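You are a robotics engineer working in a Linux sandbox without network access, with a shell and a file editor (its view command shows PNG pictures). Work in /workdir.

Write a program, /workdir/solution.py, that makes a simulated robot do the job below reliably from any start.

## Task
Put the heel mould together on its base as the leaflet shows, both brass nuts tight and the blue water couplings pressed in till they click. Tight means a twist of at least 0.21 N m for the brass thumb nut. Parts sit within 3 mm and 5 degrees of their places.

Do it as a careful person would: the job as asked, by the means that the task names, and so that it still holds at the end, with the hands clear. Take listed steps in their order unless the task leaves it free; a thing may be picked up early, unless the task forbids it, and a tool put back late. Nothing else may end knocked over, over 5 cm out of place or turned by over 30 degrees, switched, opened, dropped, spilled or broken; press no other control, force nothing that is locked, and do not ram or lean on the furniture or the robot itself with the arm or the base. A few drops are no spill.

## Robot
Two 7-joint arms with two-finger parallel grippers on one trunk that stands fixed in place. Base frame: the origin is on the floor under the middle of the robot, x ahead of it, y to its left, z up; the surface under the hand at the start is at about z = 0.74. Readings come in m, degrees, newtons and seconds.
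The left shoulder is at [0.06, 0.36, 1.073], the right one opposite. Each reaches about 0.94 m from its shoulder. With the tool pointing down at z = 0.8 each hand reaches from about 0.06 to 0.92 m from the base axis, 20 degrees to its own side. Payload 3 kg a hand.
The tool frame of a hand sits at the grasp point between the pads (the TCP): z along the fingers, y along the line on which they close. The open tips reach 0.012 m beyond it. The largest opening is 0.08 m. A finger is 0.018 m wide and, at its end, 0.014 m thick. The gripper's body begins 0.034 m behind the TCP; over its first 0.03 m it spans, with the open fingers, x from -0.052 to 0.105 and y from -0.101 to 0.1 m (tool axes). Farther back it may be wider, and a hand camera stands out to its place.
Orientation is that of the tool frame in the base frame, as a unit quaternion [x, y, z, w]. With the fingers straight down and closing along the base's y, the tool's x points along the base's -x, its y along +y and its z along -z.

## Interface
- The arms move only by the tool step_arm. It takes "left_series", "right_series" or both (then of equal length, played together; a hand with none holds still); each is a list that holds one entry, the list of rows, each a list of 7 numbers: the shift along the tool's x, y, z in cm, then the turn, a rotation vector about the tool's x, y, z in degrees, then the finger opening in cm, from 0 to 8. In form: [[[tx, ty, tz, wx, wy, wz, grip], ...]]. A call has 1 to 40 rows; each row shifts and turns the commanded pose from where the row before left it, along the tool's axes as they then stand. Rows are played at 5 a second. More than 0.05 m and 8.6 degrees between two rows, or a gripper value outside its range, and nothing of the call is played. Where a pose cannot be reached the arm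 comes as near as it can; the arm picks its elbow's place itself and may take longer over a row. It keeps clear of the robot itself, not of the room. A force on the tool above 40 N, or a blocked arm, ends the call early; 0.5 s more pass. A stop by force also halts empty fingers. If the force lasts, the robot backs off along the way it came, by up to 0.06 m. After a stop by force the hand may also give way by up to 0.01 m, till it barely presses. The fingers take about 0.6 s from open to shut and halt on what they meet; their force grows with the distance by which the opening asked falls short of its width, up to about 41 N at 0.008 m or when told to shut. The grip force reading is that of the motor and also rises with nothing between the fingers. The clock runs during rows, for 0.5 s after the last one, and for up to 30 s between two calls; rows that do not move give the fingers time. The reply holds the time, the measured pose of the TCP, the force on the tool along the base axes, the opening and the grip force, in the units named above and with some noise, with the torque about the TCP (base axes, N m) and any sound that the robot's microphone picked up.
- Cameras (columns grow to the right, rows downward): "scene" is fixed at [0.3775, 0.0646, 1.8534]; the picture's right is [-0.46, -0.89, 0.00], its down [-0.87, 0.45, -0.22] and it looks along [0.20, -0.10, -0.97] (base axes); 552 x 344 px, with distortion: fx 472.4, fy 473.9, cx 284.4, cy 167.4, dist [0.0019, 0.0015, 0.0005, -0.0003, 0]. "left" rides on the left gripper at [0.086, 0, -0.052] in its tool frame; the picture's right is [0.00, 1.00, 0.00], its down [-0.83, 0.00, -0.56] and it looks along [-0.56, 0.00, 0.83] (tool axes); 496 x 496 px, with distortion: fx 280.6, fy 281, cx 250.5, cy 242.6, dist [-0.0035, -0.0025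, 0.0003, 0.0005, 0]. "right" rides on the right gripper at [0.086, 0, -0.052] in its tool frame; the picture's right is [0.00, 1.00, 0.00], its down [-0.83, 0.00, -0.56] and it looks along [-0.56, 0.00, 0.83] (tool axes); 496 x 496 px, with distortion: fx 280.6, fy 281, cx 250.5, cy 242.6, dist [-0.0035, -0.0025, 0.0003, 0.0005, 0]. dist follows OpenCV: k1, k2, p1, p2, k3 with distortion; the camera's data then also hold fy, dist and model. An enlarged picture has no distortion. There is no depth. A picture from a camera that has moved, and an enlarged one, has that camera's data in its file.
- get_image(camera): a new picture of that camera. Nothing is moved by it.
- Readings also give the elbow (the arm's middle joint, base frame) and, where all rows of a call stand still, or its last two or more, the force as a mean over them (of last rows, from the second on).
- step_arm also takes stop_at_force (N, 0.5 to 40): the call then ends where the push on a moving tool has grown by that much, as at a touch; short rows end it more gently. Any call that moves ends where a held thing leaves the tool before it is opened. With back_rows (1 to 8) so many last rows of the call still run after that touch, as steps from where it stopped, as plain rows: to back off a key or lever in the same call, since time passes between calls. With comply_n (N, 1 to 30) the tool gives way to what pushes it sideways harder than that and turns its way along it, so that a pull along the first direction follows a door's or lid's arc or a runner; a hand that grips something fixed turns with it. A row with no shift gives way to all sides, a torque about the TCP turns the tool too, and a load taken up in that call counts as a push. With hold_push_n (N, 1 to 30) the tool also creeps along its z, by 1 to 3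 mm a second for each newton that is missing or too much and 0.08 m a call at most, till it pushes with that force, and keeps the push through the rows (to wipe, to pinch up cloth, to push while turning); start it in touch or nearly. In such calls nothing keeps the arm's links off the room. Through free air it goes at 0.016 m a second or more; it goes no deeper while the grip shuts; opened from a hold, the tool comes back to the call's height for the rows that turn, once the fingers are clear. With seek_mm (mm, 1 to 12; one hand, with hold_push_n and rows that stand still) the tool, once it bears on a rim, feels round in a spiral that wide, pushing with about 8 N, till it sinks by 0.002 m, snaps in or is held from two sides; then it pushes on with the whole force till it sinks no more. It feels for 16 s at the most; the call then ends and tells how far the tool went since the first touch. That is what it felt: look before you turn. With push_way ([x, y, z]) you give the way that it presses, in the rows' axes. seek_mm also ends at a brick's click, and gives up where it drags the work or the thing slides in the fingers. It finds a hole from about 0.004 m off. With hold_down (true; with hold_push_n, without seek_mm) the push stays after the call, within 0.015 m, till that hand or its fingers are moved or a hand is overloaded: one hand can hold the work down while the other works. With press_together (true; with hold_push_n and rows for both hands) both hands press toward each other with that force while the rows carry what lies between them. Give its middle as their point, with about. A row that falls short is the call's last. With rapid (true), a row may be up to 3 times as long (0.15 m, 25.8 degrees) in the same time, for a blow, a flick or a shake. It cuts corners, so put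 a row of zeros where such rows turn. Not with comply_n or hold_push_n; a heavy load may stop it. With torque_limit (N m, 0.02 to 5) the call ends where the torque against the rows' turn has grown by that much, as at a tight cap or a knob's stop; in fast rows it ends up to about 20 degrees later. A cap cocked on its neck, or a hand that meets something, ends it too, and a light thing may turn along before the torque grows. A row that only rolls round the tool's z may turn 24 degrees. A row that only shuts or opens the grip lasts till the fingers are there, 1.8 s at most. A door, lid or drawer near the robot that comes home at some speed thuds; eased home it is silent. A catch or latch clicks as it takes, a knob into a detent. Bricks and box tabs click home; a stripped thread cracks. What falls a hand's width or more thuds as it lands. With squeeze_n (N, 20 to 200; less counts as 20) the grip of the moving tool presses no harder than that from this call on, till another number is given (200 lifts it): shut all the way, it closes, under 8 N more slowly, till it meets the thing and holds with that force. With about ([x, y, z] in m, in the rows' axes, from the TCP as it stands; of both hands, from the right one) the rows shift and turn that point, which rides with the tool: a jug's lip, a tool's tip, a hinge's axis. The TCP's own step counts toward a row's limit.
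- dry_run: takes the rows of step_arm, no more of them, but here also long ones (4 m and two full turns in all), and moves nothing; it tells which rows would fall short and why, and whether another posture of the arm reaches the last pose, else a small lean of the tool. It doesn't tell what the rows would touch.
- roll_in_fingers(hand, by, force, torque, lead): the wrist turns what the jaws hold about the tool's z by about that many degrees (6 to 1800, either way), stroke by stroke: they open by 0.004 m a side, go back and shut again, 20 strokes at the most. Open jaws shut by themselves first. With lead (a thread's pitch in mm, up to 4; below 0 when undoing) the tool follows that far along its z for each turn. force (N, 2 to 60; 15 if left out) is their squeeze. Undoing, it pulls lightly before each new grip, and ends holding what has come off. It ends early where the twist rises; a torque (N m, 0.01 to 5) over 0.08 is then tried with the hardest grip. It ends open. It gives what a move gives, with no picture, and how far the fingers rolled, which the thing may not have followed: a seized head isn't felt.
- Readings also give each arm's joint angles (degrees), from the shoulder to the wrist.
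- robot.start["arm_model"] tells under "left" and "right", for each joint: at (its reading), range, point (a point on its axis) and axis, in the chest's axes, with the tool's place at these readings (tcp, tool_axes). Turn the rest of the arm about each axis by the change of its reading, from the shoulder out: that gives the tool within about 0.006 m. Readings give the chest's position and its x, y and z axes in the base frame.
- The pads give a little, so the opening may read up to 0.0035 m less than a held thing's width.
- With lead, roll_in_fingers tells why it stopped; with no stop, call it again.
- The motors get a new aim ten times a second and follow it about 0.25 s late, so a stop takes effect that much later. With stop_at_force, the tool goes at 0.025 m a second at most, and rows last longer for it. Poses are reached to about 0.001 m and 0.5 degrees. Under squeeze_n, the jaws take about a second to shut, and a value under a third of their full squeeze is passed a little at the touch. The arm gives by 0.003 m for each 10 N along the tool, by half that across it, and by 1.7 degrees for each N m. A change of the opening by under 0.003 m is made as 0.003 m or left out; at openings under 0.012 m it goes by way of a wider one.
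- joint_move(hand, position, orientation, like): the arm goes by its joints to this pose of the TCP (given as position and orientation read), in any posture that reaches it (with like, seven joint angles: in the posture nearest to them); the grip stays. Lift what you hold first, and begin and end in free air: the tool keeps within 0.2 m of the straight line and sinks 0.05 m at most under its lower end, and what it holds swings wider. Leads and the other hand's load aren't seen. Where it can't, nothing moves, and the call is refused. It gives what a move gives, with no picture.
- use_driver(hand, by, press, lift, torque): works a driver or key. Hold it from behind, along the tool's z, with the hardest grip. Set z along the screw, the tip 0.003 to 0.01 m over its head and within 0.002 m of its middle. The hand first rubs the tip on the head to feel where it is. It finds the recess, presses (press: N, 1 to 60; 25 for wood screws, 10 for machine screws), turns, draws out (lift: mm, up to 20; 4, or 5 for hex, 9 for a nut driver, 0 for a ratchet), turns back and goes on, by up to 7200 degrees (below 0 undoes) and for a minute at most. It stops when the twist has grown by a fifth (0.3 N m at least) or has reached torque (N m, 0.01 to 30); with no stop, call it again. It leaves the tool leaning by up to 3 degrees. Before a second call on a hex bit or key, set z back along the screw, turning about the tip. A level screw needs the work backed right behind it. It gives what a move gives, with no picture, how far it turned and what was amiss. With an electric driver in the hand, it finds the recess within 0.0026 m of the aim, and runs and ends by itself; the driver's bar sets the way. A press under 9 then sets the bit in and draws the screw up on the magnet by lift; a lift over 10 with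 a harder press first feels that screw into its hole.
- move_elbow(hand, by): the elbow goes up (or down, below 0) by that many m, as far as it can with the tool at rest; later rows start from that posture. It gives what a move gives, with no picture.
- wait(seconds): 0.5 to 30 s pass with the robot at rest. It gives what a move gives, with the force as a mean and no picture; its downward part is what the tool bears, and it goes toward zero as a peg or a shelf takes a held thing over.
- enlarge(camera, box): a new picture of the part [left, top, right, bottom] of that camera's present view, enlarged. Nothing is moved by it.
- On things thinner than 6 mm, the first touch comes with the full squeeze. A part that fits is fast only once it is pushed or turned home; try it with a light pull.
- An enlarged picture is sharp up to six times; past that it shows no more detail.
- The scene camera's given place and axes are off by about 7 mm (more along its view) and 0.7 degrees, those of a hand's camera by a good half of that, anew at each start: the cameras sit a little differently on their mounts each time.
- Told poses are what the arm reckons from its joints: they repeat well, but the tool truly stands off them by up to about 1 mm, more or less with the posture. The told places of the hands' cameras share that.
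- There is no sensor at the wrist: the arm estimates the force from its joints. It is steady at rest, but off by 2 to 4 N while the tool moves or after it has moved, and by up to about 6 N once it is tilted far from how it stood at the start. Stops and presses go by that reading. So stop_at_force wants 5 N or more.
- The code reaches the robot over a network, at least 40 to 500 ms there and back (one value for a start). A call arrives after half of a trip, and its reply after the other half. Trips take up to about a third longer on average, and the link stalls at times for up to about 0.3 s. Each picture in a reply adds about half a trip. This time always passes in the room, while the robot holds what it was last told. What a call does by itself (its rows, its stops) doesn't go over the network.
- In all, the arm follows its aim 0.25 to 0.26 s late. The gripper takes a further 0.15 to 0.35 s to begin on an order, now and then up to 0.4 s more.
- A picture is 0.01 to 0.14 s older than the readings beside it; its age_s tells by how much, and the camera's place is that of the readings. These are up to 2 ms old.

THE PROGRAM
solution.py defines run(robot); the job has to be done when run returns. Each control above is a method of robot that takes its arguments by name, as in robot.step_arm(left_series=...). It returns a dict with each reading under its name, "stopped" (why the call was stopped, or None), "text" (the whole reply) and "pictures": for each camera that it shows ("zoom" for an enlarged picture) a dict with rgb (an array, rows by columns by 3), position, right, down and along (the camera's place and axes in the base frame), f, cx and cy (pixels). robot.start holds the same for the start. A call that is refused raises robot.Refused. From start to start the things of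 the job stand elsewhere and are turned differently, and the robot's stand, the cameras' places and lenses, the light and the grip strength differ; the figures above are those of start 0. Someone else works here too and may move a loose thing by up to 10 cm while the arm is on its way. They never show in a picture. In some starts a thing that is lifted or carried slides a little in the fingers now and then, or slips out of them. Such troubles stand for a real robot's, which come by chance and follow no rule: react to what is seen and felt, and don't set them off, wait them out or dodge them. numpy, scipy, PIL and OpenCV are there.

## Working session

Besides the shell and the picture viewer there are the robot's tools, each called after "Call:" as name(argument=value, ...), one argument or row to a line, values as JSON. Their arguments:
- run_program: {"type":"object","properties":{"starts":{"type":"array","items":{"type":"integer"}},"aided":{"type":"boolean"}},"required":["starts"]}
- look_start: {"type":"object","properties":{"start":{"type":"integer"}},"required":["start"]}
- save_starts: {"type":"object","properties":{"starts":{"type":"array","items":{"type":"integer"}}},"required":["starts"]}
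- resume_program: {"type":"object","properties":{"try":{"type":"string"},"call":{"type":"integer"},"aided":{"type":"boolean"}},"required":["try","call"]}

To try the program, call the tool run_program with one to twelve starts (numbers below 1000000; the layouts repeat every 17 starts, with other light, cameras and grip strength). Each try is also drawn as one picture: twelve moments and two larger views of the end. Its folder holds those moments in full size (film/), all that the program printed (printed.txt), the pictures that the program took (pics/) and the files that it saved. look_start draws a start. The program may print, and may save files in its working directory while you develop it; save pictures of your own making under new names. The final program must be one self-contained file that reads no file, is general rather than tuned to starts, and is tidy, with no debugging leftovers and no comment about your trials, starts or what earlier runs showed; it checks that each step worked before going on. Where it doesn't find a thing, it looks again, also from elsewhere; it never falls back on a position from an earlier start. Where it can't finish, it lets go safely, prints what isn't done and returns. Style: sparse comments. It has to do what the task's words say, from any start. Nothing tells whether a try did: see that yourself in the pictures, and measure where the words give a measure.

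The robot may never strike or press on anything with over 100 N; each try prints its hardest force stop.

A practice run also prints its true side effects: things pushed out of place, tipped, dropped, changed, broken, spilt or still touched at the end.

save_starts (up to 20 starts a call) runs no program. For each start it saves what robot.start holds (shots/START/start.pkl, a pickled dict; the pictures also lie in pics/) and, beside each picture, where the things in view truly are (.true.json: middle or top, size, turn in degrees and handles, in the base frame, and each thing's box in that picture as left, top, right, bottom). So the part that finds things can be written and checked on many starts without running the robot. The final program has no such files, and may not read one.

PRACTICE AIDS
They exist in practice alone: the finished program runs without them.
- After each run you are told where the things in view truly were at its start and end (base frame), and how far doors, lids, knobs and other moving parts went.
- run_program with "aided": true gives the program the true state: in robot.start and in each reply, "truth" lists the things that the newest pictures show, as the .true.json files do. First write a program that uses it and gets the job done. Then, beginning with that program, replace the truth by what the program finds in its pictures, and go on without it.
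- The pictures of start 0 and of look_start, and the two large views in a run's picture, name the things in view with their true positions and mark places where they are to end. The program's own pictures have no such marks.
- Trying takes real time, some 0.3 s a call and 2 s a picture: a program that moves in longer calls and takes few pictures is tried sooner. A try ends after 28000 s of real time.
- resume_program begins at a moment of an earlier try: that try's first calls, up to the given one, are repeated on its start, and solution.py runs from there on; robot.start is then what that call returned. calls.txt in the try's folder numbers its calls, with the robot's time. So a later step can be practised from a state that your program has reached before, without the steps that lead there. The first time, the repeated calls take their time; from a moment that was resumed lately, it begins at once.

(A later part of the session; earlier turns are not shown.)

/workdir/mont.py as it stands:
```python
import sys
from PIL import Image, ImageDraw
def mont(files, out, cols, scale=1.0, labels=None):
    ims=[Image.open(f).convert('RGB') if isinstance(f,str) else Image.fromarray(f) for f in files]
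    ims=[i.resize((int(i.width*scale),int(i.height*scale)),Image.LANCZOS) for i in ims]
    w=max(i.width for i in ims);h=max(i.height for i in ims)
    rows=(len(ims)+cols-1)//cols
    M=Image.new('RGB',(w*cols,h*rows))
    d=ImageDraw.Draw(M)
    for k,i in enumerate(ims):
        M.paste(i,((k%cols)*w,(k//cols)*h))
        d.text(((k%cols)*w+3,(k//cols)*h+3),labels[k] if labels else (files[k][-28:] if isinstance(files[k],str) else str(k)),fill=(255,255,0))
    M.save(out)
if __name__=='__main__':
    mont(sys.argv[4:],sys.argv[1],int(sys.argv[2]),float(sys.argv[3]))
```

Call:
run_program(
  starts=[0,1,2,3,4,5,6,7,8],
  aided=true,
)

```text
start 0: the program ran to its end; ended at 20 s after 18 calls; force stops 0; side effects: none; picture: runs/005_start0/film.png
truly, at the start (base frame, m): mould cover plate middle [0.778, 0.011, 0.748], turned -87.0 degrees; core pin middle [0.53, 0.297, 0.758], turned -72.0 degrees; cavity block middle [0.442, 0.255, 0.766], turned -45.0 degrees; cavity block middle [0.607, 0.206, 0.766], turned 114.0 degrees; brass locking block middle [0.701, 0.085, 0.761], turned 149.0 degrees; seat core middle [0.526, -0.121, 0.748], turned -84.0 degrees; guide pillar middle [0.762, 0.305, 0.792], turned -80.0 degrees; copper sprue bush middle [0.545, 0.106, 0.756], turned 67.0 degrees; core pin middle [0.717, -0.062, 0.758], turned -55.0 degrees; cavity block middle [0.55, -0.225, 0.766], turned -36.0 degrees; cavity block middle [0.499, -0.319, 0.766], turned -139.0 degrees; brass locking block middle [0.701, -0.193, 0.761], turned 58.0 degrees; seat core middle [0.465, -0.203, 0.748], turned 34.0 degrees; guide pillar middle [0.765, -0.275, 0.792], turned -90.0 degrees; copper sprue bush middle [0.803, -0.337, 0.756], turned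 126.0 degrees; brass thumb nut middle [0.418, 0.125, 0.749], turned -39.0 degrees
truly, at the end (base frame, m): mould cover plate middle [0.778, 0.011, 0.748], turned -87.0 degrees; core pin middle [0.53, 0.297, 0.758], turned -72.0 degrees; cavity block middle [0.442, 0.255, 0.766], turned -45.0 degrees; cavity block middle [0.607, 0.206, 0.766], turned 114.0 degrees; brass locking block middle [0.701, 0.085, 0.761], turned 149.0 degrees; seat core middle [0.526, -0.121, 0.748], turned -84.0 degrees; guide pillar middle [0.762, 0.305, 0.792], turned -80.0 degrees; copper sprue bush middle [0.545, 0.106, 0.756], turned 67.0 degrees; core pin middle [0.717, -0.062, 0.758], turned -55.0 degrees; cavity block middle [0.55, -0.225, 0.766], turned -36.0 degrees; cavity block middle [0.499, -0.319, 0.766], turned -139.0 degrees; brass locking block middle [0.701, -0.193, 0.761], turned 58.0 degrees; seat core middle [0.465, -0.203, 0.748], turned 34.0 degrees; guide pillar middle [0.765, -0.275, 0.792], turned -90.0 degrees; brass thumb nut middle [0.418, 0.125, 0.749], turned -39.0 degrees; water coupling middle [0.508, 0.162, 0.748], turned 54.0 degrees

start 1: the program ran to its end; ended at 21 s after 18 calls; force stops 0; side effects: none; picture: runs/005_start1/film.png
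truly, at the start (base frame, m): mould cover plate middle [0.826, 0.1, 0.748], turned -90.0 degrees; core pin middle [0.575, 0.067, 0.758], turned -100.0 degrees; cavity block middle [0.49, 0.31, 0.766], turned -134.0 degrees; cavity block middle [0.775, 0.304, 0.766], turned 63.0 degrees; brass locking block middle [0.501, 0.233, 0.761], turned -124.0 degrees; seat core middle [0.602, 0.321, 0.748], turned -170.0 degrees; guide pillar middle [0.807, 0.418, 0.792], turned -74.0 degrees; copper sprue bush middle [0.751, 0.193, 0.756], turned -45.0 degrees; core pin middle [0.473, 0.046, 0.758], turned 115.0 degrees; cavity block middle [0.47, -0.025, 0.766], turned 83.0 degrees; cavity block middle [0.903, -0.255, 0.766], turned 97.0 degrees; brass locking block middle [0.608, 0.019, 0.761], turned 119.0 degrees; seat core middle [0.601, -0.102, 0.748], turned -89.0 degrees; guide pillar middle [0.825, -0.116, 0.792], turned -103.0 degrees; copper sprue bush middle [0.563, -0.247, 0.756], turned 158.0 degrees; brass thumb nut middle [0.585, 0.218, 0.749], turned 100.0 degrees
truly, at the end (base frame, m): mould cover plate middle [0.826, 0.1, 0.748], turned -90.0 degrees; core pin middle [0.575, 0.067, 0.758], turned -100.0 degrees; cavity block middle [0.49, 0.31, 0.766], turned -134.0 degrees; cavity block middle [0.775, 0.304, 0.766], turned 63.0 degrees; brass locking block middle [0.501, 0.233, 0.761], turned -124.0 degrees; seat core middle [0.602, 0.321, 0.748], turned -170.0 degrees; guide pillar middle [0.807, 0.418, 0.792], turned -74.0 degrees; copper sprue bush middle [0.751, 0.193, 0.756], turned -45.0 degrees; core pin middle [0.473, 0.046, 0.758], turned 115.0 degrees; cavity block middle [0.47, -0.025, 0.766], turned 83.0 degrees; cavity block middle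 [0.903, -0.255, 0.766], turned 97.0 degrees; brass locking block middle [0.608, 0.019, 0.761], turned 119.0 degrees; seat core middle [0.601, -0.102, 0.748], turned -89.0 degrees; guide pillar middle [0.825, -0.116, 0.792], turned -103.0 degrees; copper sprue bush middle [0.563, -0.247, 0.756], turned 158.0 degrees; brass thumb nut middle [0.585, 0.218, 0.749], turned 100.0 degrees

start 2: the program ran to its end; ended at 22 s after 18 calls; force stops 0; side effects: none; picture: runs/005_start2/film.png
truly, at the start (base frame, m): mould cover plate middle [0.878, 0.085, 0.748], turned -88.0 degrees; core pin middle [0.669, 0.162, 0.758], turned 47.0 degrees; cavity block middle [0.586, 0.297, 0.766], turned 51.0 degrees; cavity block middle [0.743, 0.307, 0.766], turned 34.0 degrees; brass locking block middle [0.821, 0.298, 0.761], turned 54.0 degrees; seat core middle [0.67, 0.379, 0.748], turned 97.0 degrees; guide pillar middle [0.865, 0.385, 0.792], turned -90.0 degrees; copper sprue bush middle [0.925, 0.409, 0.756], turned 84.0 degrees; core pin middle [0.806, 0.078, 0.758], turned 137.0 degrees; cavity block middle [0.522, -0.098, 0.766], turned 168.0 degrees; cavity block middle [0.624, -0.035, 0.766], turned -88.0 degrees; brass locking block middle [0.599, 0.085, 0.761], turned 48.0 degrees; seat core middle [0.61, -0.114, 0.748], turned -93.0 degrees; guide pillar middle [0.878, -0.225, 0.792], turned -103.0 degrees; copper sprue bush middle [0.809, -0.112, 0.756], turned -163.0 degrees; brass thumb nut middle [0.797, 0.448, 0.749], turned -170.0 degrees
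truly, at the end (base frame, m): mould cover plate middle [0.878, 0.085, 0.748], turned -88.0 degrees; core pin middle [0.669, 0.162, 0.758], turned 47.0 degrees; cavity block middle [0.586, 0.297, 0.766], turned 51.0 degrees; cavity block middle [0.743, 0.307, 0.766], turned 34.0 degrees; brass locking block middle [0.821, 0.298, 0.761], turned 54.0 degrees; seat core middle [0.67, 0.379, 0.748], turned 97.0 degrees; guide pillar middle [0.865, 0.385, 0.792], turned -90.0 degrees; copper sprue bush middle [0.925, 0.409, 0.756], turned 84.0 degrees; core pin middle [0.806, 0.078, 0.758], turned 137.0 degrees; cavity block middle [0.522, -0.098, 0.766], turned 168.0 degrees; cavity block middle [0.624, -0.035, 0.766], turned -88.0 degrees; brass locking block middle [0.599, 0.085, 0.761], turned 48.0 degrees; seat core middle [0.61, -0.114, 0.748], turned -93.0 degrees; guide pillar middle [0.878, -0.225, 0.792], turned -103.0 degrees; copper sprue bush middle [0.809, -0.112, 0.756], turned -163.0 degrees; brass thumb nut middle [0.797, 0.448, 0.749], turned -170.0 degrees

start 3: the program ran to its end; ended at 19 s after 18 calls; force stops 0; side effects: none; picture: runs/005_start3/film.png
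truly, at the start (base frame, m): mould cover plate middle [0.815, 0.008, 0.748], turned -93.0 degrees; core pin middle [0.561, -0.031, 0.758], turned -137.0 degrees; cavity block middle [0.425, 0.291, 0.766], turned -131.0 degrees; cavity block middle [0.573, 0.119, 0.766], turned -79.0 degrees; brass locking block middle [0.47, 0.126, 0.761], turned 15.0 degrees; seat core middle [0.579, 0.037, 0.748], turned 137.0 degrees; guide pillar middle [0.876, 0.312, 0.792], turned -69.0 degrees; copper sprue bush middle [0.789, 0.21, 0.756], turned 166.0 degrees; core pin middle [0.608, -0.06, 0.758], turned 156.0 degrees; cavity block middle [0.478, -0.019, 0.766], turned -145.0 degrees; cavity block middle [0.58, -0.195, 0.766], turned 133.0 degrees; brass locking block middle [0.749, -0.065, 0.761], turned 14.0 degrees; seat core middle [0.547, -0.096, 0.748], turned 167.0 degrees; guide pillar middle [0.835, -0.255, 0.792], turned -87.0 degrees; copper sprue bush middle [0.841, -0.348, 0.756], turned 107.0 degrees; brass thumb nut middle [0.462, -0.189, 0.749], turned 135.0 degrees
truly, at the end (base frame, m): mould cover plate middle [0.815, 0.008, 0.748], turned -93.0 degrees; core pin middle [0.561, -0.031, 0.758], turned -137.0 degrees; cavity block middle [0.425, 0.291, 0.766], turned -131.0 degrees; cavity block middle [0.573, 0.119, 0.766], turned -79.0 degrees; brass locking block middle [0.47, 0.126, 0.761], turned 15.0 degrees; seat core middle [0.579, 0.037, 0.748], turned 137.0 degrees; guide pillar middle [0.876, 0.312, 0.792], turned -69.0 degrees; copper sprue bush middle [0.789, 0.21, 0.756], turned 166.0 degrees; core pin middle [0.608, -0.06, 0.758], turned 156.0 degrees; cavity block middle [0.478, -0.019, 0.766], turned -145.0 degrees; cavity block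 middle [0.58, -0.195, 0.766], turned 133.0 degrees; brass locking block middle [0.749, -0.065, 0.761], turned 14.0 degrees; seat core middle [0.547, -0.096, 0.748], turned 167.0 degrees; guide pillar middle [0.835, -0.255, 0.792], turned -87.0 degrees; copper sprue bush middle [0.841, -0.348, 0.756], turned 107.0 degrees; brass thumb nut middle [0.462, -0.189, 0.749], turned 135.0 degrees

start 4: the program ran to its end; ended at 24 s after 18 calls; force stops 0; side effects: none; picture: runs/005_start4/film.png
truly, at the start (base frame, m): mould cover plate middle [0.826, 0.102, 0.748], turned -93.0 degrees; core pin middle [0.699, -0.142, 0.758], turned -66.0 degrees; cavity block middle [0.618, 0.277, 0.766], turned 40.0 degrees; cavity block middle [0.548, 0.067, 0.766], turned -98.0 degrees; brass locking block middle [0.606, 0.116, 0.761], turned -2.0 degrees; seat core middle [0.524, 0.25, 0.748], turned -88.0 degrees; guide pillar middle [0.815, 0.335, 0.792], turned -90.0 degrees; copper sprue bush middle [0.71, 0.375, 0.756], turned 59.0 degrees; core pin middle [0.479, 0.18, 0.758], turned -57.0 degrees; cavity block middle [0.632, -0.173, 0.766], turned 6.0 degrees; cavity block middle [0.564, -0.197, 0.766], turned 10.0 degrees; brass locking block middle [0.577, -0.28, 0.761], turned -117.0 degrees; seat core middle [0.474, -0.102, 0.748], turned 55.0 degrees; guide pillar middle [0.831, -0.218, 0.792], turned -61.0 degrees; copper sprue bush middle [0.738, -0.006, 0.756], turned -17.0 degrees; brass thumb nut middle [0.752, 0.237, 0.749], turned -7.0 degrees
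truly, at the end (base frame, m): mould cover plate middle [0.826, 0.102, 0.748], turned -93.0 degrees; core pin middle [0.699, -0.142, 0.758], turned -66.0 degrees; cavity block middle [0.618, 0.277, 0.766], turned 40.0 degrees; cavity block middle [0.548, 0.067, 0.766], turned -98.0 degrees; brass locking block middle [0.606, 0.116, 0.761], turned -2.0 degrees; seat core middle [0.524, 0.25, 0.748], turned -88.0 degrees; guide pillar middle [0.815, 0.335, 0.792], turned -90.0 degrees; copper sprue bush middle [0.71, 0.375, 0.756], turned 59.0 degrees; core pin middle [0.479, 0.18, 0.758], turned -57.0 degrees; cavity block middle [0.632, -0.173, 0.766], turned 6.0 degrees; cavity block middle [0.564, -0.197, 0.766], turned 10.0 degrees; brass locking block middle [0.577, -0.28, 0.761], turned -117.0 degrees; seat core middle [0.474, -0.102, 0.748], turned 55.0 degrees; guide pillar middle [0.831, -0.218, 0.792], turned -61.0 degrees; copper sprue bush middle [0.738, -0.006, 0.756], turned -17.0 degrees; brass thumb nut middle [0.752, 0.237, 0.749], turned -7.0 degrees

start 5: the program ran to its end; ended at 24 s after 18 calls; force stops 0; side effects: none; picture: runs/005_start5/film.png
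truly, at the start (base frame, m): mould cover plate middle [0.772, -0.115, 0.748], turned -87.0 degrees; core pin middle [0.547, -0.096, 0.758], turned 161.0 degrees; cavity block middle [0.487, -0.03, 0.766], turned -82.0 degrees; cavity block middle [0.419, -0.117, 0.766], turned 109.0 degrees; brass locking block middle [0.556, 0.059, 0.761], turned -78.0 degrees; seat core middle [0.454, 0.049, 0.748], turned -152.0 degrees; guide pillar middle [0.695, 0.169, 0.792], turned -90.0 degrees; copper sprue bush middle [0.856, 0.133, 0.756], turned -9.0 degrees; core pin middle [0.678, 0.097, 0.758], turned -26.0 degrees; cavity block middle [0.425, -0.335, 0.766], turned -27.0 degrees; cavity block middle [0.506, -0.339, 0.766], turned -45.0 degrees; brass locking block middle [0.702, -0.291, 0.761], turned 157.0 degrees; seat core middle [0.504, -0.206, 0.748], turned -34.0 degrees; guide pillar middle [0.705, -0.467, 0.792], turned -110.0 degrees; copper sprue bush middle [0.564, -0.338, 0.756], turned 90.0 degrees; brass thumb nut middle [0.79, 0.11, 0.749], turned -74.0 degrees
truly, at the end (base frame, m): mould cover plate middle [0.772, -0.115, 0.748], turned -87.0 degrees; core pin middle [0.547, -0.096, 0.758], turned 161.0 degrees; cavity block middle [0.487, -0.03, 0.766], turned -82.0 degrees; cavity block middle [0.419, -0.117, 0.766], turned 109.0 degrees; brass locking block middle [0.556, 0.059, 0.761], turned -78.0 degrees; seat core middle [0.454, 0.049, 0.748], turned -152.0 degrees; guide pillar middle [0.695, 0.169, 0.792], turned -90.0 degrees; copper sprue bush middle [0.856, 0.133, 0.756], turned -9.0 degrees; core pin middle [0.678, 0.097, 0.758], turned -26.0 degrees; cavity block middle [0.425, -0.335, 0.766], turned -27.0 degrees; cavity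 block middle [0.506, -0.339, 0.766], turned -45.0 degrees; brass locking block middle [0.702, -0.291, 0.761], turned 157.0 degrees; seat core middle [0.504, -0.206, 0.748], turned -34.0 degrees; guide pillar middle [0.705, -0.467, 0.792], turned -110.0 degrees; copper sprue bush middle [0.564, -0.338, 0.756], turned 90.0 degrees; brass thumb nut middle [0.79, 0.11, 0.749], turned -74.0 degrees

start 6: the program ran to its end; ended at 28 s after 18 calls; force stops 0; side effects: none; picture: runs/005_start6/film.png
truly, at the start (base frame, m): mould cover plate middle [0.8, -0.053, 0.748], turned -91.0 degrees; core pin middle [0.575, 0.019, 0.758], turned -110.0 degrees; cavity block middle [0.524, -0.078, 0.766], turned -81.0 degrees; cavity block middle [0.606, 0.18, 0.766], turned -57.0 degrees; brass locking block middle [0.483, 0.133, 0.761], turned 115.0 degrees; seat core middle [0.486, 0.258, 0.748], turned -97.0 degrees; guide pillar middle [0.875, 0.269, 0.792], turned -89.0 degrees; copper sprue bush middle [0.801, 0.24, 0.762], turned -103.0 degrees; core pin middle [0.512, -0.032, 0.758], turned 4.0 degrees; cavity block middle [0.61, -0.278, 0.766], turned -99.0 degrees; cavity block middle [0.724, -0.178, 0.766], turned 105.0 degrees; brass locking block middle [0.74, -0.003, 0.761], turned 175.0 degrees; seat core middle [0.614, -0.192, 0.748], turned 121.0 degrees; guide pillar middle [0.815, -0.291, 0.792], turned -101.0 degrees; copper sprue bush middle [0.6, -0.065, 0.756], turned 31.0 degrees; brass thumb nut middle [0.459, 0.059, 0.749], turned -43.0 degrees
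truly, at the end (base frame, m): mould cover plate middle [0.8, -0.053, 0.748], turned -91.0 degrees; core pin middle [0.575, 0.019, 0.758], turned -110.0 degrees; cavity block middle [0.524, -0.078, 0.766], turned -81.0 degrees; cavity block middle [0.606, 0.18, 0.766], turned -57.0 degrees; brass locking block middle [0.483, 0.133, 0.761], turned 115.0 degrees; seat core middle [0.486, 0.258, 0.748], turned -97.0 degrees; guide pillar middle [0.875, 0.269, 0.792], turned -89.0 degrees; copper sprue bush middle [0.801, 0.24, 0.762], turned -103.0 degrees; core pin middle [0.512, -0.032, 0.758], turned 4.0 degrees; cavity block middle [0.61, -0.278, 0.766], turned -99.0 degrees; cavity block middle [0.724, -0.178, 0.766], turned 105.0 degrees; brass locking block middle [0.74, -0.003, 0.761], turned 175.0 degrees; seat core middle [0.614, -0.192, 0.748], turned 121.0 degrees; guide pillar middle [0.815, -0.291, 0.792], turned -101.0 degrees; copper sprue bush middle [0.6, -0.065, 0.756], turned 31.0 degrees; brass thumb nut middle [0.459, 0.059, 0.749], turned -43.0 degrees

start 7: the program ran to its end; ended at 15 s after 18 calls; force stops 0; side effects: none; picture: runs/005_start7/film.png
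truly, at the start (base frame, m): mould cover plate middle [0.773, -0.176, 0.748], turned -89.0 degrees; core pin middle [0.523, 0.012, 0.758], turned -83.0 degrees; cavity block middle [0.449, -0.073, 0.766], turned 99.0 degrees; cavity block middle [0.368, -0.008, 0.766], turned -8.0 degrees; brass locking block middle [0.891, 0.145, 0.761], turned 94.0 degrees; seat core middle [0.522, 0.124, 0.748], turned -99.0 degrees; guide pillar middle [0.753, 0.182, 0.792], turned -90.0 degrees; copper sprue bush middle [0.694, -0.098, 0.756], turned 60.0 degrees; core pin middle [0.371, -0.208, 0.758], turned -80.0 degrees; cavity block middle [0.536, -0.303, 0.766], turned 145.0 degrees; cavity block middle [0.907, -0.435, 0.766], turned 73.0 degrees; brass locking block middle [0.475, -0.375, 0.761], turned 27.0 degrees; seat core middle [0.504, -0.161, 0.748], turned 16.0 degrees; guide pillar middle [0.81, -0.443, 0.792], turned -91.0 degrees; copper sprue bush middle [0.712, -0.281, 0.756], turned -78.0 degrees; brass thumb nut middle [0.646, 0.057, 0.749], turned -128.0 degrees
truly, at the end (base frame, m): mould cover plate middle [0.773, -0.176, 0.748], turned -89.0 degrees; core pin middle [0.523, 0.012, 0.758], turned -83.0 degrees; cavity block middle [0.449, -0.073, 0.766], turned 99.0 degrees; cavity block middle [0.368, -0.008, 0.766], turned -8.0 degrees; brass locking block middle [0.891, 0.145, 0.761], turned 94.0 degrees; seat core middle [0.522, 0.124, 0.748], turned -99.0 degrees; guide pillar middle [0.753, 0.182, 0.792], turned -90.0 degrees; copper sprue bush middle [0.694, -0.098, 0.756], turned 60.0 degrees; core pin middle [0.371, -0.208, 0.758], turned -80.0 degrees; cavity block middle [0.536, -0.303, 0.766], turned 145.0 degrees; cavity block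 middle [0.907, -0.435, 0.766], turned 73.0 degrees; brass locking block middle [0.475, -0.375, 0.761], turned 27.0 degrees; seat core middle [0.504, -0.161, 0.748], turned 16.0 degrees; guide pillar middle [0.81, -0.443, 0.792], turned -91.0 degrees; copper sprue bush middle [0.712, -0.281, 0.756], turned -78.0 degrees; brass thumb nut middle [0.646, 0.057, 0.749], turned -128.0 degrees

start 8: the program ran to its end; ended at 15 s after 18 calls; force stops 0; side effects: none; picture: runs/005_start8/film.png
truly, at the start (base frame, m): mould cover plate middle [0.776, -0.067, 0.748], turned -88.0 degrees; core pin middle [0.715, -0.076, 0.758], turned 78.0 degrees; cavity block middle [0.399, -0.023, 0.766], turned -62.0 degrees; cavity block middle [0.612, 0.188, 0.766], turned 110.0 degrees; brass locking block middle [0.516, 0.204, 0.761], turned 140.0 degrees; seat core middle [0.316, 0.083, 0.748], turned -2.0 degrees; guide pillar middle [0.831, 0.235, 0.792], turned -93.0 degrees; copper sprue bush middle [0.633, -0.011, 0.762], turned -88.0 degrees; core pin middle [0.703, -0.178, 0.758], turned -59.0 degrees; cavity block middle [0.453, -0.155, 0.766], turned -54.0 degrees; cavity block middle [0.854, -0.36, 0.766], turned -100.0 degrees; brass locking block middle [0.71, -0.253, 0.761], turned 78.0 degrees; seat core middle [0.353, -0.213, 0.748], turned -114.0 degrees; guide pillar middle [0.732, -0.316, 0.792], turned -95.0 degrees; copper sprue bush middle [0.755, -0.395, 0.756], turned 17.0 degrees; brass thumb nut middle [0.494, 0.127, 0.749], turned -131.0 degrees
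truly, at the end (base frame, m): mould cover plate middle [0.776, -0.067, 0.748], turned -88.0 degrees; core pin middle [0.715, -0.076, 0.758], turned 78.0 degrees; cavity block middle [0.399, -0.023, 0.766], turned -62.0 degrees; cavity block middle [0.612, 0.188, 0.766], turned 110.0 degrees; brass locking block middle [0.516, 0.204, 0.761], turned 140.0 degrees; seat core middle [0.316, 0.083, 0.748], turned -2.0 degrees; guide pillar middle [0.831, 0.235, 0.792], turned -93.0 degrees; copper sprue bush middle [0.633, -0.011, 0.762], turned -88.0 degrees; core pin middle [0.703, -0.178, 0.758], turned -59.0 degrees; cavity block middle [0.453, -0.155, 0.766], turned -54.0 degrees; cavity block middle [0.854, -0.36, 0.766], turned -100.0 degrees; brass locking block middle [0.71, -0.253, 0.761], turned 78.0 degrees; seat core middle [0.353, -0.213, 0.748], turned -114.0 degrees; guide pillar middle [0.732, -0.316, 0.792], turned -95.0 degrees; copper sprue bush middle [0.755, -0.395, 0.756], turned 17.0 degrees; brass thumb nut middle [0.494, 0.127, 0.749], turned -131.0 degrees
```

Call:
run_program(
  starts=[9,10,11,12,13,14,15,16],
  aided=true,
)

```text
start 9: the program ran to its end; ended at 22 s after 18 calls; force stops 0; side effects: none; picture: runs/006_start9/film.png
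truly, at the start (base frame, m): mould cover plate middle [0.76, -0.045, 0.748], turned -90.0 degrees; core pin middle [0.793, -0.223, 0.758], turned -67.0 degrees; cavity block middle [0.456, 0.13, 0.766], turned -163.0 degrees; cavity block middle [0.478, -0.173, 0.766], turned 168.0 degrees; brass locking block middle [0.694, 0.07, 0.761], turned -166.0 degrees; seat core middle [0.589, 0.182, 0.748], turned 88.0 degrees; guide pillar middle [0.815, 0.234, 0.792], turned -83.0 degrees; copper sprue bush middle [0.577, 0.098, 0.756], turned -157.0 degrees; core pin middle [0.517, 0.01, 0.758], turned -37.0 degrees; cavity block middle [0.467, -0.074, 0.766], turned 82.0 degrees; cavity block middle [0.916, -0.327, 0.766], turned 40.0 degrees; brass locking block middle [0.555, -0.092, 0.761], turned 101.0 degrees; seat core middle [0.771, -0.377, 0.748], turned 125.0 degrees; guide pillar middle [0.755, -0.298, 0.792], turned -100.0 degrees; copper sprue bush middle [0.37, -0.217, 0.756], turned -71.0 degrees; brass thumb nut middle [0.577, 0.252, 0.749], turned 118.0 degrees
truly, at the end (base frame, m): mould cover plate middle [0.76, -0.045, 0.748], turned -90.0 degrees; core pin middle [0.793, -0.223, 0.758], turned -67.0 degrees; cavity block middle [0.456, 0.13, 0.766], turned -163.0 degrees; cavity block middle [0.478, -0.173, 0.766], turned 168.0 degrees; brass locking block middle [0.694, 0.07, 0.761], turned -166.0 degrees; seat core middle [0.589, 0.182, 0.748], turned 88.0 degrees; guide pillar middle [0.815, 0.234, 0.792], turned -83.0 degrees; copper sprue bush middle [0.577, 0.098, 0.756], turned -157.0 degrees; core pin middle [0.517, 0.01, 0.758], turned -37.0 degrees; cavity block middle [0.467, -0.074, 0.766], turned 82.0 degrees; cavity block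 middle [0.916, -0.327, 0.766], turned 40.0 degrees; brass locking block middle [0.555, -0.092, 0.761], turned 101.0 degrees; seat core middle [0.771, -0.377, 0.748], turned 125.0 degrees; guide pillar middle [0.755, -0.298, 0.792], turned -100.0 degrees; copper sprue bush middle [0.37, -0.217, 0.756], turned -71.0 degrees; brass thumb nut middle [0.577, 0.252, 0.749], turned 118.0 degrees

start 10: the program ran to its end; ended at 15 s after 18 calls; force stops 0; side effects: none; picture: runs/006_start10/film.png
truly, at the start (base frame, m): mould cover plate middle [0.759, -0.021, 0.748], turned -91.0 degrees; core pin middle [0.608, -0.301, 0.758], turned 5.0 degrees; cavity block middle [0.532, -0.04, 0.766], turned -66.0 degrees; cavity block middle [0.379, 0.2, 0.766], turned 43.0 degrees; brass locking block middle [0.504, -0.145, 0.761], turned -166.0 degrees; seat core middle [0.463, 0.144, 0.748], turned 64.0 degrees; guide pillar middle [0.772, 0.196, 0.792], turned -107.0 degrees; copper sprue bush middle [0.54, 0.07, 0.756], turned -89.0 degrees; core pin middle [0.698, 0.036, 0.758], turned 3.0 degrees; cavity block middle [0.446, -0.197, 0.766], turned -176.0 degrees; cavity block middle [0.756, -0.215, 0.766], turned -84.0 degrees; brass locking block middle [0.381, -0.17, 0.761], turned 166.0 degrees; seat core middle [0.581, -0.373, 0.748], turned -97.0 degrees; guide pillar middle [0.777, -0.316, 0.792], turned -104.0 degrees; copper sprue bush middle [0.766, -0.38, 0.756], turned -12.0 degrees; brass thumb nut middle [0.793, 0.296, 0.749], turned 50.0 degrees
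truly, at the end (base frame, m): mould cover plate middle [0.759, -0.021, 0.748], turned -91.0 degrees; core pin middle [0.608, -0.301, 0.758], turned 5.0 degrees; cavity block middle [0.532, -0.04, 0.766], turned -66.0 degrees; cavity block middle [0.379, 0.2, 0.766], turned 43.0 degrees; brass locking block middle [0.504, -0.145, 0.761], turned -166.0 degrees; seat core middle [0.463, 0.144, 0.748], turned 64.0 degrees; guide pillar middle [0.772, 0.196, 0.792], turned -107.0 degrees; copper sprue bush middle [0.54, 0.07, 0.756], turned -89.0 degrees; core pin middle [0.698, 0.036, 0.758], turned 3.0 degrees; cavity block middle [0.446, -0.197, 0.766], turned -176.0 degrees; cavity block middle [0.756, -0.215, 0.766], turned -84.0 degrees; brass locking block middle [0.381, -0.17, 0.761], turned 166.0 degrees; seat core middle [0.581, -0.373, 0.748], turned -97.0 degrees; guide pillar middle [0.777, -0.316, 0.792], turned -104.0 degrees; copper sprue bush middle [0.766, -0.38, 0.756], turned -12.0 degrees; brass thumb nut middle [0.793, 0.296, 0.749], turned 50.0 degrees

start 11: the program ran to its end; ended at 15 s after 18 calls; force stops 0; side effects: none; picture: runs/006_start11/film.png
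truly, at the start (base frame, m): mould cover plate middle [0.768, -0.049, 0.748], turned -87.0 degrees; core pin middle [0.703, -0.079, 0.758], turned 112.0 degrees; cavity block middle [0.741, 0.164, 0.766], turned 141.0 degrees; cavity block middle [0.553, 0.2, 0.766], turned -90.0 degrees; brass locking block middle [0.518, 0.101, 0.761], turned 80.0 degrees; seat core middle [0.832, 0.251, 0.748], turned 94.0 degrees; guide pillar middle [0.698, 0.274, 0.792], turned -82.0 degrees; copper sprue bush middle [0.495, 0.011, 0.756], turned -158.0 degrees; core pin middle [0.515, -0.374, 0.758], turned -63.0 degrees; cavity block middle [0.386, -0.144, 0.766], turned 2.0 degrees; cavity block middle [0.715, -0.244, 0.766], turned -9.0 degrees; brass locking block middle [0.52, -0.058, 0.761], turned -12.0 degrees; seat core middle [0.601, -0.249, 0.748], turned -160.0 degrees; guide pillar middle [0.724, -0.322, 0.792], turned -86.0 degrees; copper sprue bush middle [0.521, -0.274, 0.756], turned 65.0 degrees; brass thumb nut middle [0.411, 0.137, 0.749], turned 79.0 degrees
truly, at the end (base frame, m): mould cover plate middle [0.768, -0.049, 0.748], turned -87.0 degrees; core pin middle [0.703, -0.079, 0.758], turned 112.0 degrees; cavity block middle [0.741, 0.164, 0.766], turned 141.0 degrees; cavity block middle [0.553, 0.2, 0.766], turned -90.0 degrees; brass locking block middle [0.518, 0.101, 0.761], turned 80.0 degrees; seat core middle [0.832, 0.251, 0.748], turned 94.0 degrees; guide pillar middle [0.698, 0.274, 0.792], turned -82.0 degrees; copper sprue bush middle [0.495, 0.011, 0.756], turned -158.0 degrees; core pin middle [0.515, -0.374, 0.758], turned -63.0 degrees; cavity block middle [0.386, -0.144, 0.766], turned 2.0 degrees; cavity block middle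 [0.715, -0.244, 0.766], turned -9.0 degrees; brass locking block middle [0.52, -0.058, 0.761], turned -12.0 degrees; seat core middle [0.601, -0.249, 0.748], turned -160.0 degrees; guide pillar middle [0.724, -0.322, 0.792], turned -86.0 degrees; copper sprue bush middle [0.521, -0.274, 0.756], turned 65.0 degrees; brass thumb nut middle [0.411, 0.137, 0.749], turned 79.0 degrees

start 12: the program ran to its end; ended at 19 s after 18 calls; force stops 0; side effects: none; picture: runs/006_start12/film.png
truly, at the start (base frame, m): mould cover plate middle [0.76, -0.045, 0.748], turned -90.0 degrees; core pin middle [0.766, 0.146, 0.758], turned -90.0 degrees; cavity block middle [0.541, 0.144, 0.766], turned 99.0 degrees; cavity block middle [0.658, 0.148, 0.766], turned -110.0 degrees; brass locking block middle [0.595, 0.214, 0.761], turned -179.0 degrees; seat core middle [0.411, -0.081, 0.748], turned 58.0 degrees; guide pillar middle [0.843, 0.238, 0.792], turned -81.0 degrees; copper sprue bush middle [0.583, 0.032, 0.756], turned 123.0 degrees; core pin middle [0.442, 0.084, 0.758], turned 16.0 degrees; cavity block middle [0.452, -0.336, 0.766], turned 136.0 degrees; cavity block middle [0.555, -0.244, 0.766], turned 85.0 degrees; brass locking block middle [0.884, -0.341, 0.761], turned -108.0 degrees; seat core middle [0.422, -0.226, 0.748], turned -24.0 degrees; guide pillar middle [0.716, -0.317, 0.792], turned -61.0 degrees; copper sprue bush middle [0.813, -0.435, 0.756], turned 163.0 degrees; brass thumb nut middle [0.698, -0.133, 0.749], turned 100.0 degrees
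truly, at the end (base frame, m): mould cover plate middle [0.76, -0.045, 0.748], turned -90.0 degrees; core pin middle [0.766, 0.146, 0.758], turned -90.0 degrees; cavity block middle [0.541, 0.144, 0.766], turned 99.0 degrees; cavity block middle [0.658, 0.148, 0.766], turned -110.0 degrees; brass locking block middle [0.595, 0.214, 0.761], turned -179.0 degrees; seat core middle [0.411, -0.081, 0.748], turned 58.0 degrees; guide pillar middle [0.843, 0.238, 0.792], turned -81.0 degrees; copper sprue bush middle [0.583, 0.032, 0.756], turned 123.0 degrees; core pin middle [0.442, 0.084, 0.758], turned 16.0 degrees; cavity block middle [0.452, -0.336, 0.766], turned 136.0 degrees; cavity block middle [0.555, -0.244, 0.766], turned 85.0 degrees; brass locking block middle [0.884, -0.341, 0.761], turned -108.0 degrees; seat core middle [0.422, -0.226, 0.748], turned -24.0 degrees; guide pillar middle [0.716, -0.317, 0.792], turned -61.0 degrees; brass thumb nut middle [0.698, -0.133, 0.749], turned 100.0 degrees; water coupling middle [0.803, -0.042, 0.748], turned 111.0 degrees

start 13: the program ran to its end; ended at 20 s after 18 calls; force stops 0; side effects: none; picture: runs/006_start13/film.png
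truly, at the start (base frame, m): mould cover plate middle [0.739, 0.106, 0.748], turned -84.0 degrees; core pin middle [0.623, 0.38, 0.758], turned 86.0 degrees; cavity block middle [0.655, 0.247, 0.766], turned -92.0 degrees; cavity block middle [0.354, 0.262, 0.766], turned 74.0 degrees; brass locking block middle [0.752, 0.287, 0.761], turned -102.0 degrees; seat core middle [0.513, 0.228, 0.748], turned 28.0 degrees; guide pillar middle [0.675, 0.306, 0.792], turned -87.0 degrees; copper sprue bush middle [0.458, 0.331, 0.756], turned 45.0 degrees; core pin middle [0.424, 0.001, 0.758], turned 162.0 degrees; cavity block middle [0.481, -0.129, 0.766], turned -124.0 degrees; cavity block middle [0.742, -0.159, 0.766], turned -162.0 degrees; brass locking block middle [0.44, -0.196, 0.761], turned 73.0 degrees; seat core middle [0.427, -0.28, 0.748], turned -73.0 degrees; guide pillar middle [0.668, -0.228, 0.792], turned -64.0 degrees; copper sprue bush middle [0.522, -0.064, 0.756], turned 122.0 degrees; brass thumb nut middle [0.542, 0.028, 0.749], turned -116.0 degrees
truly, at the end (base frame, m): mould cover plate middle [0.739, 0.106, 0.748], turned -84.0 degrees; core pin middle [0.623, 0.38, 0.758], turned 86.0 degrees; cavity block middle [0.655, 0.247, 0.766], turned -92.0 degrees; cavity block middle [0.354, 0.262, 0.766], turned 74.0 degrees; brass locking block middle [0.752, 0.287, 0.761], turned -102.0 degrees; seat core middle [0.513, 0.228, 0.748], turned 28.0 degrees; guide pillar middle [0.675, 0.306, 0.792], turned -87.0 degrees; copper sprue bush middle [0.458, 0.331, 0.756], turned 45.0 degrees; core pin middle [0.424, 0.001, 0.758], turned 162.0 degrees; cavity block middle [0.481, -0.129, 0.766], turned -124.0 degrees; cavity block middle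 [0.742, -0.159, 0.766], turned -162.0 degrees; brass locking block middle [0.44, -0.196, 0.761], turned 73.0 degrees; seat core middle [0.427, -0.28, 0.748], turned -73.0 degrees; guide pillar middle [0.668, -0.228, 0.792], turned -64.0 degrees; copper sprue bush middle [0.522, -0.064, 0.756], turned 122.0 degrees; brass thumb nut middle [0.542, 0.028, 0.749], turned -116.0 degrees

start 14: the program ran to its end; ended at 16 s after 18 calls; force stops 0; side effects: none; picture: runs/006_start14/film.png
truly, at the start (base frame, m): mould cover plate middle [0.768, 0.106, 0.748], turned -92.0 degrees; core pin middle [0.55, 0.186, 0.758], turned 61.0 degrees; cavity block middle [0.338, 0.277, 0.766], turned -14.0 degrees; cavity block middle [0.676, 0.238, 0.766], turned 92.0 degrees; brass locking block middle [0.837, 0.359, 0.761], turned -12.0 degrees; seat core middle [0.591, 0.282, 0.748], turned -110.0 degrees; guide pillar middle [0.768, 0.367, 0.792], turned -90.0 degrees; copper sprue bush middle [0.539, 0.144, 0.756], turned -86.0 degrees; core pin middle [0.478, 0.001, 0.758], turned -161.0 degrees; cavity block middle [0.523, -0.104, 0.766], turned 83.0 degrees; cavity block middle [0.829, -0.28, 0.766], turned 119.0 degrees; brass locking block middle [0.554, 0.002, 0.761], turned -40.0 degrees; seat core middle [0.607, -0.153, 0.748], turned 81.0 degrees; guide pillar middle [0.732, -0.255, 0.792], turned -99.0 degrees; copper sprue bush middle [0.797, -0.148, 0.756], turned -163.0 degrees; brass thumb nut middle [0.527, 0.264, 0.749], turned -15.0 degrees
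truly, at the end (base frame, m): mould cover plate middle [0.768, 0.106, 0.748], turned -92.0 degrees; core pin middle [0.55, 0.186, 0.758], turned 61.0 degrees; cavity block middle [0.338, 0.277, 0.766], turned -14.0 degrees; cavity block middle [0.676, 0.238, 0.766], turned 92.0 degrees; brass locking block middle [0.837, 0.359, 0.761], turned -12.0 degrees; seat core middle [0.591, 0.282, 0.748], turned -110.0 degrees; guide pillar middle [0.768, 0.367, 0.792], turned -90.0 degrees; copper sprue bush middle [0.539, 0.144, 0.756], turned -86.0 degrees; core pin middle [0.478, 0.001, 0.758], turned -161.0 degrees; cavity block middle [0.523, -0.104, 0.766], turned 83.0 degrees; cavity block middle [0.829, -0.28, 0.766], turned 119.0 degrees; brass locking block middle [0.554, 0.002, 0.761], turned -40.0 degrees; seat core middle [0.607, -0.153, 0.748], turned 81.0 degrees; copper sprue bush middle [0.797, -0.148, 0.756], turned -163.0 degrees; brass thumb nut middle [0.527, 0.264, 0.749], turned -15.0 degrees; water coupling middle [0.58, 0.329, 0.748], turned -108.0 degrees

start 15: the program ran to its end; ended at 16 s after 18 calls; force stops 0; side effects: none; picture: runs/006_start15/film.png
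truly, at the start (base frame, m): mould cover plate middle [0.773, -0.045, 0.748], turned -93.0 degrees; core pin middle [0.709, -0.065, 0.758], turned 108.0 degrees; cavity block middle [0.484, 0.018, 0.766], turned 24.0 degrees; cavity block middle [0.683, 0.152, 0.766], turned 137.0 degrees; brass locking block middle [0.836, 0.272, 0.761], turned -37.0 degrees; seat core middle [0.487, 0.139, 0.748], turned -76.0 degrees; guide pillar middle [0.743, 0.262, 0.792], turned -80.0 degrees; copper sprue bush middle [0.576, 0.035, 0.756], turned -70.0 degrees; core pin middle [0.531, -0.22, 0.758], turned -43.0 degrees; cavity block middle [0.44, -0.348, 0.766], turned 141.0 degrees; cavity block middle [0.8, -0.375, 0.766], turned -133.0 degrees; brass locking block middle [0.896, -0.328, 0.761], turned 55.0 degrees; seat core middle [0.417, -0.218, 0.748], turned 140.0 degrees; guide pillar middle [0.687, -0.331, 0.792], turned -85.0 degrees; copper sprue bush middle [0.509, -0.292, 0.756], turned 105.0 degrees; brass thumb nut middle [0.697, 0.077, 0.749], turned 90.0 degrees
truly, at the end (base frame, m): mould cover plate middle [0.773, -0.045, 0.748], turned -93.0 degrees; core pin middle [0.709, -0.065, 0.758], turned 108.0 degrees; cavity block middle [0.484, 0.018, 0.766], turned 24.0 degrees; cavity block middle [0.683, 0.152, 0.766], turned 137.0 degrees; brass locking block middle [0.836, 0.272, 0.761], turned -37.0 degrees; seat core middle [0.487, 0.139, 0.748], turned -76.0 degrees; guide pillar middle [0.743, 0.262, 0.792], turned -80.0 degrees; copper sprue bush middle [0.576, 0.035, 0.756], turned -70.0 degrees; core pin middle [0.531, -0.22, 0.758], turned -43.0 degrees; cavity block middle [0.44, -0.348, 0.766], turned 141.0 degrees; cavity block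 middle [0.8, -0.375, 0.766], turned -133.0 degrees; brass locking block middle [0.896, -0.328, 0.761], turned 55.0 degrees; seat core middle [0.417, -0.218, 0.748], turned 140.0 degrees; guide pillar middle [0.687, -0.331, 0.792], turned -85.0 degrees; copper sprue bush middle [0.509, -0.292, 0.756], turned 105.0 degrees; brass thumb nut middle [0.697, 0.077, 0.749], turned 90.0 degrees

start 16: the program ran to its end; ended at 16 s after 18 calls; force stops 0; side effects: none; picture: runs/006_start16/film.png
truly, at the start (base frame, m): mould cover plate middle [0.819, 0.064, 0.748], turned -89.0 degrees; core pin middle [0.578, -0.009, 0.758], turned -102.0 degrees; cavity block middle [0.464, 0.355, 0.766], turned -110.0 degrees; cavity block middle [0.498, 0.197, 0.766], turned 75.0 degrees; brass locking block middle [0.525, 0.274, 0.761], turned 72.0 degrees; seat core middle [0.478, 0.033, 0.748], turned -170.0 degrees; guide pillar middle [0.863, 0.346, 0.792], turned -82.0 degrees; copper sprue bush middle [0.603, 0.326, 0.756], turned 154.0 degrees; core pin middle [0.536, -0.089, 0.758], turned 119.0 degrees; cavity block middle [0.559, -0.148, 0.766], turned 88.0 degrees; cavity block middle [0.843, -0.306, 0.766], turned -102.0 degrees; brass locking block middle [0.651, -0.289, 0.761], turned -118.0 degrees; seat core middle [0.431, -0.054, 0.748], turned -2.0 degrees; guide pillar middle [0.841, -0.215, 0.792], turned -85.0 degrees; copper sprue bush middle [0.505, -0.236, 0.756], turned 38.0 degrees; brass thumb nut middle [0.581, 0.158, 0.749], turned -114.0 degrees
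truly, at the end (base frame, m): mould cover plate middle [0.819, 0.064, 0.748], turned -89.0 degrees; core pin middle [0.578, -0.009, 0.758], turned -102.0 degrees; cavity block middle [0.464, 0.355, 0.766], turned -110.0 degrees; cavity block middle [0.498, 0.197, 0.766], turned 75.0 degrees; brass locking block middle [0.525, 0.274, 0.761], turned 72.0 degrees; seat core middle [0.478, 0.033, 0.748], turned -170.0 degrees; guide pillar middle [0.863, 0.346, 0.792], turned -82.0 degrees; copper sprue bush middle [0.603, 0.326, 0.756], turned 154.0 degrees; core pin middle [0.536, -0.089, 0.758], turned 119.0 degrees; cavity block middle [0.559, -0.148, 0.766], turned 88.0 degrees; cavity block middle [0.843, -0.306, 0.766], turned -102.0 degrees; brass locking block middle [0.651, -0.289, 0.761], turned -118.0 degrees; seat core middle [0.431, -0.054, 0.748], turned -2.0 degrees; guide pillar middle [0.841, -0.215, 0.792], turned -85.0 degrees; copper sprue bush middle [0.505, -0.236, 0.756], turned 38.0 degrees; brass thumb nut middle [0.581, 0.158, 0.749], turned -114.0 degrees
```

```bash
cd /workdir; cat > ortho.py <<'E'
import numpy as np, pickle, glob, cv2
from mont import mont
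def H(pic,z):
    K=np.array([[pic['f'],0,pic['cx']],[0,pic.get('fy',pic['f']),pic['cy']],[0,0,1]])
    R=np.array([pic['right'],pic['down'],pic['along']]); t=-R@pic['position']
    return K@np.c_[R[:,0],R[:,1],R[:,2]*z+t]
ims=[]
for s in range(17):
    st,out=pickle.load(open(glob.glob(f'runs/00[56]_start{s}/survey.pkl')[0],'rb'))
    pl=[t for t in st['truth'] if 'plate' in t['name']][0]['centre']
    W,Hh=900,700; res=0.0011
    A=np.array([[0,-res,pl[0]+0.23],[-res,0,pl[1]+W/2*res],[0,0,1]])
    best=np.full((Hh,W),9.);img=np.zeros((Hh,W,3),np.uint8)
    uu,vv=np.meshgrid(np.arange(W),np.arange(Hh)); X=A[0,1]*vv+A[0,2];Y=A[1,0]*uu+A[1,2]
    for r in out:
        if 'zoom' not in r['pictures']: continue
        p=r['pictures']['zoom']; M=H(p,0.75)@A
        w=cv2.warpPerspective(p['rgb'],M,(W,Hh),flags=cv2.WARP_INVERSE_MAP|cv2.INTER_LINEAR)
        m=cv2.warpPerspective(np.ones((496,496),np.uint8),M,(W,Hh),flags=cv2.WARP_INVERSE_MAP|cv2.INTER_NEAREST)>0
        d=np.hypot(X-p['position'][0],Y-p['position'][1]); k=m&(d<best); img[k]=w[k];best[k]=d[k]
    ims.append(img)
for i in range(0,17,6):
    mont(ims[i:i+6],f'v/s{i//6}.png',3,0.74,[str(k) for k in range(i,i+6)])
E
python3 ortho.py
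```

```text
(no output)
```

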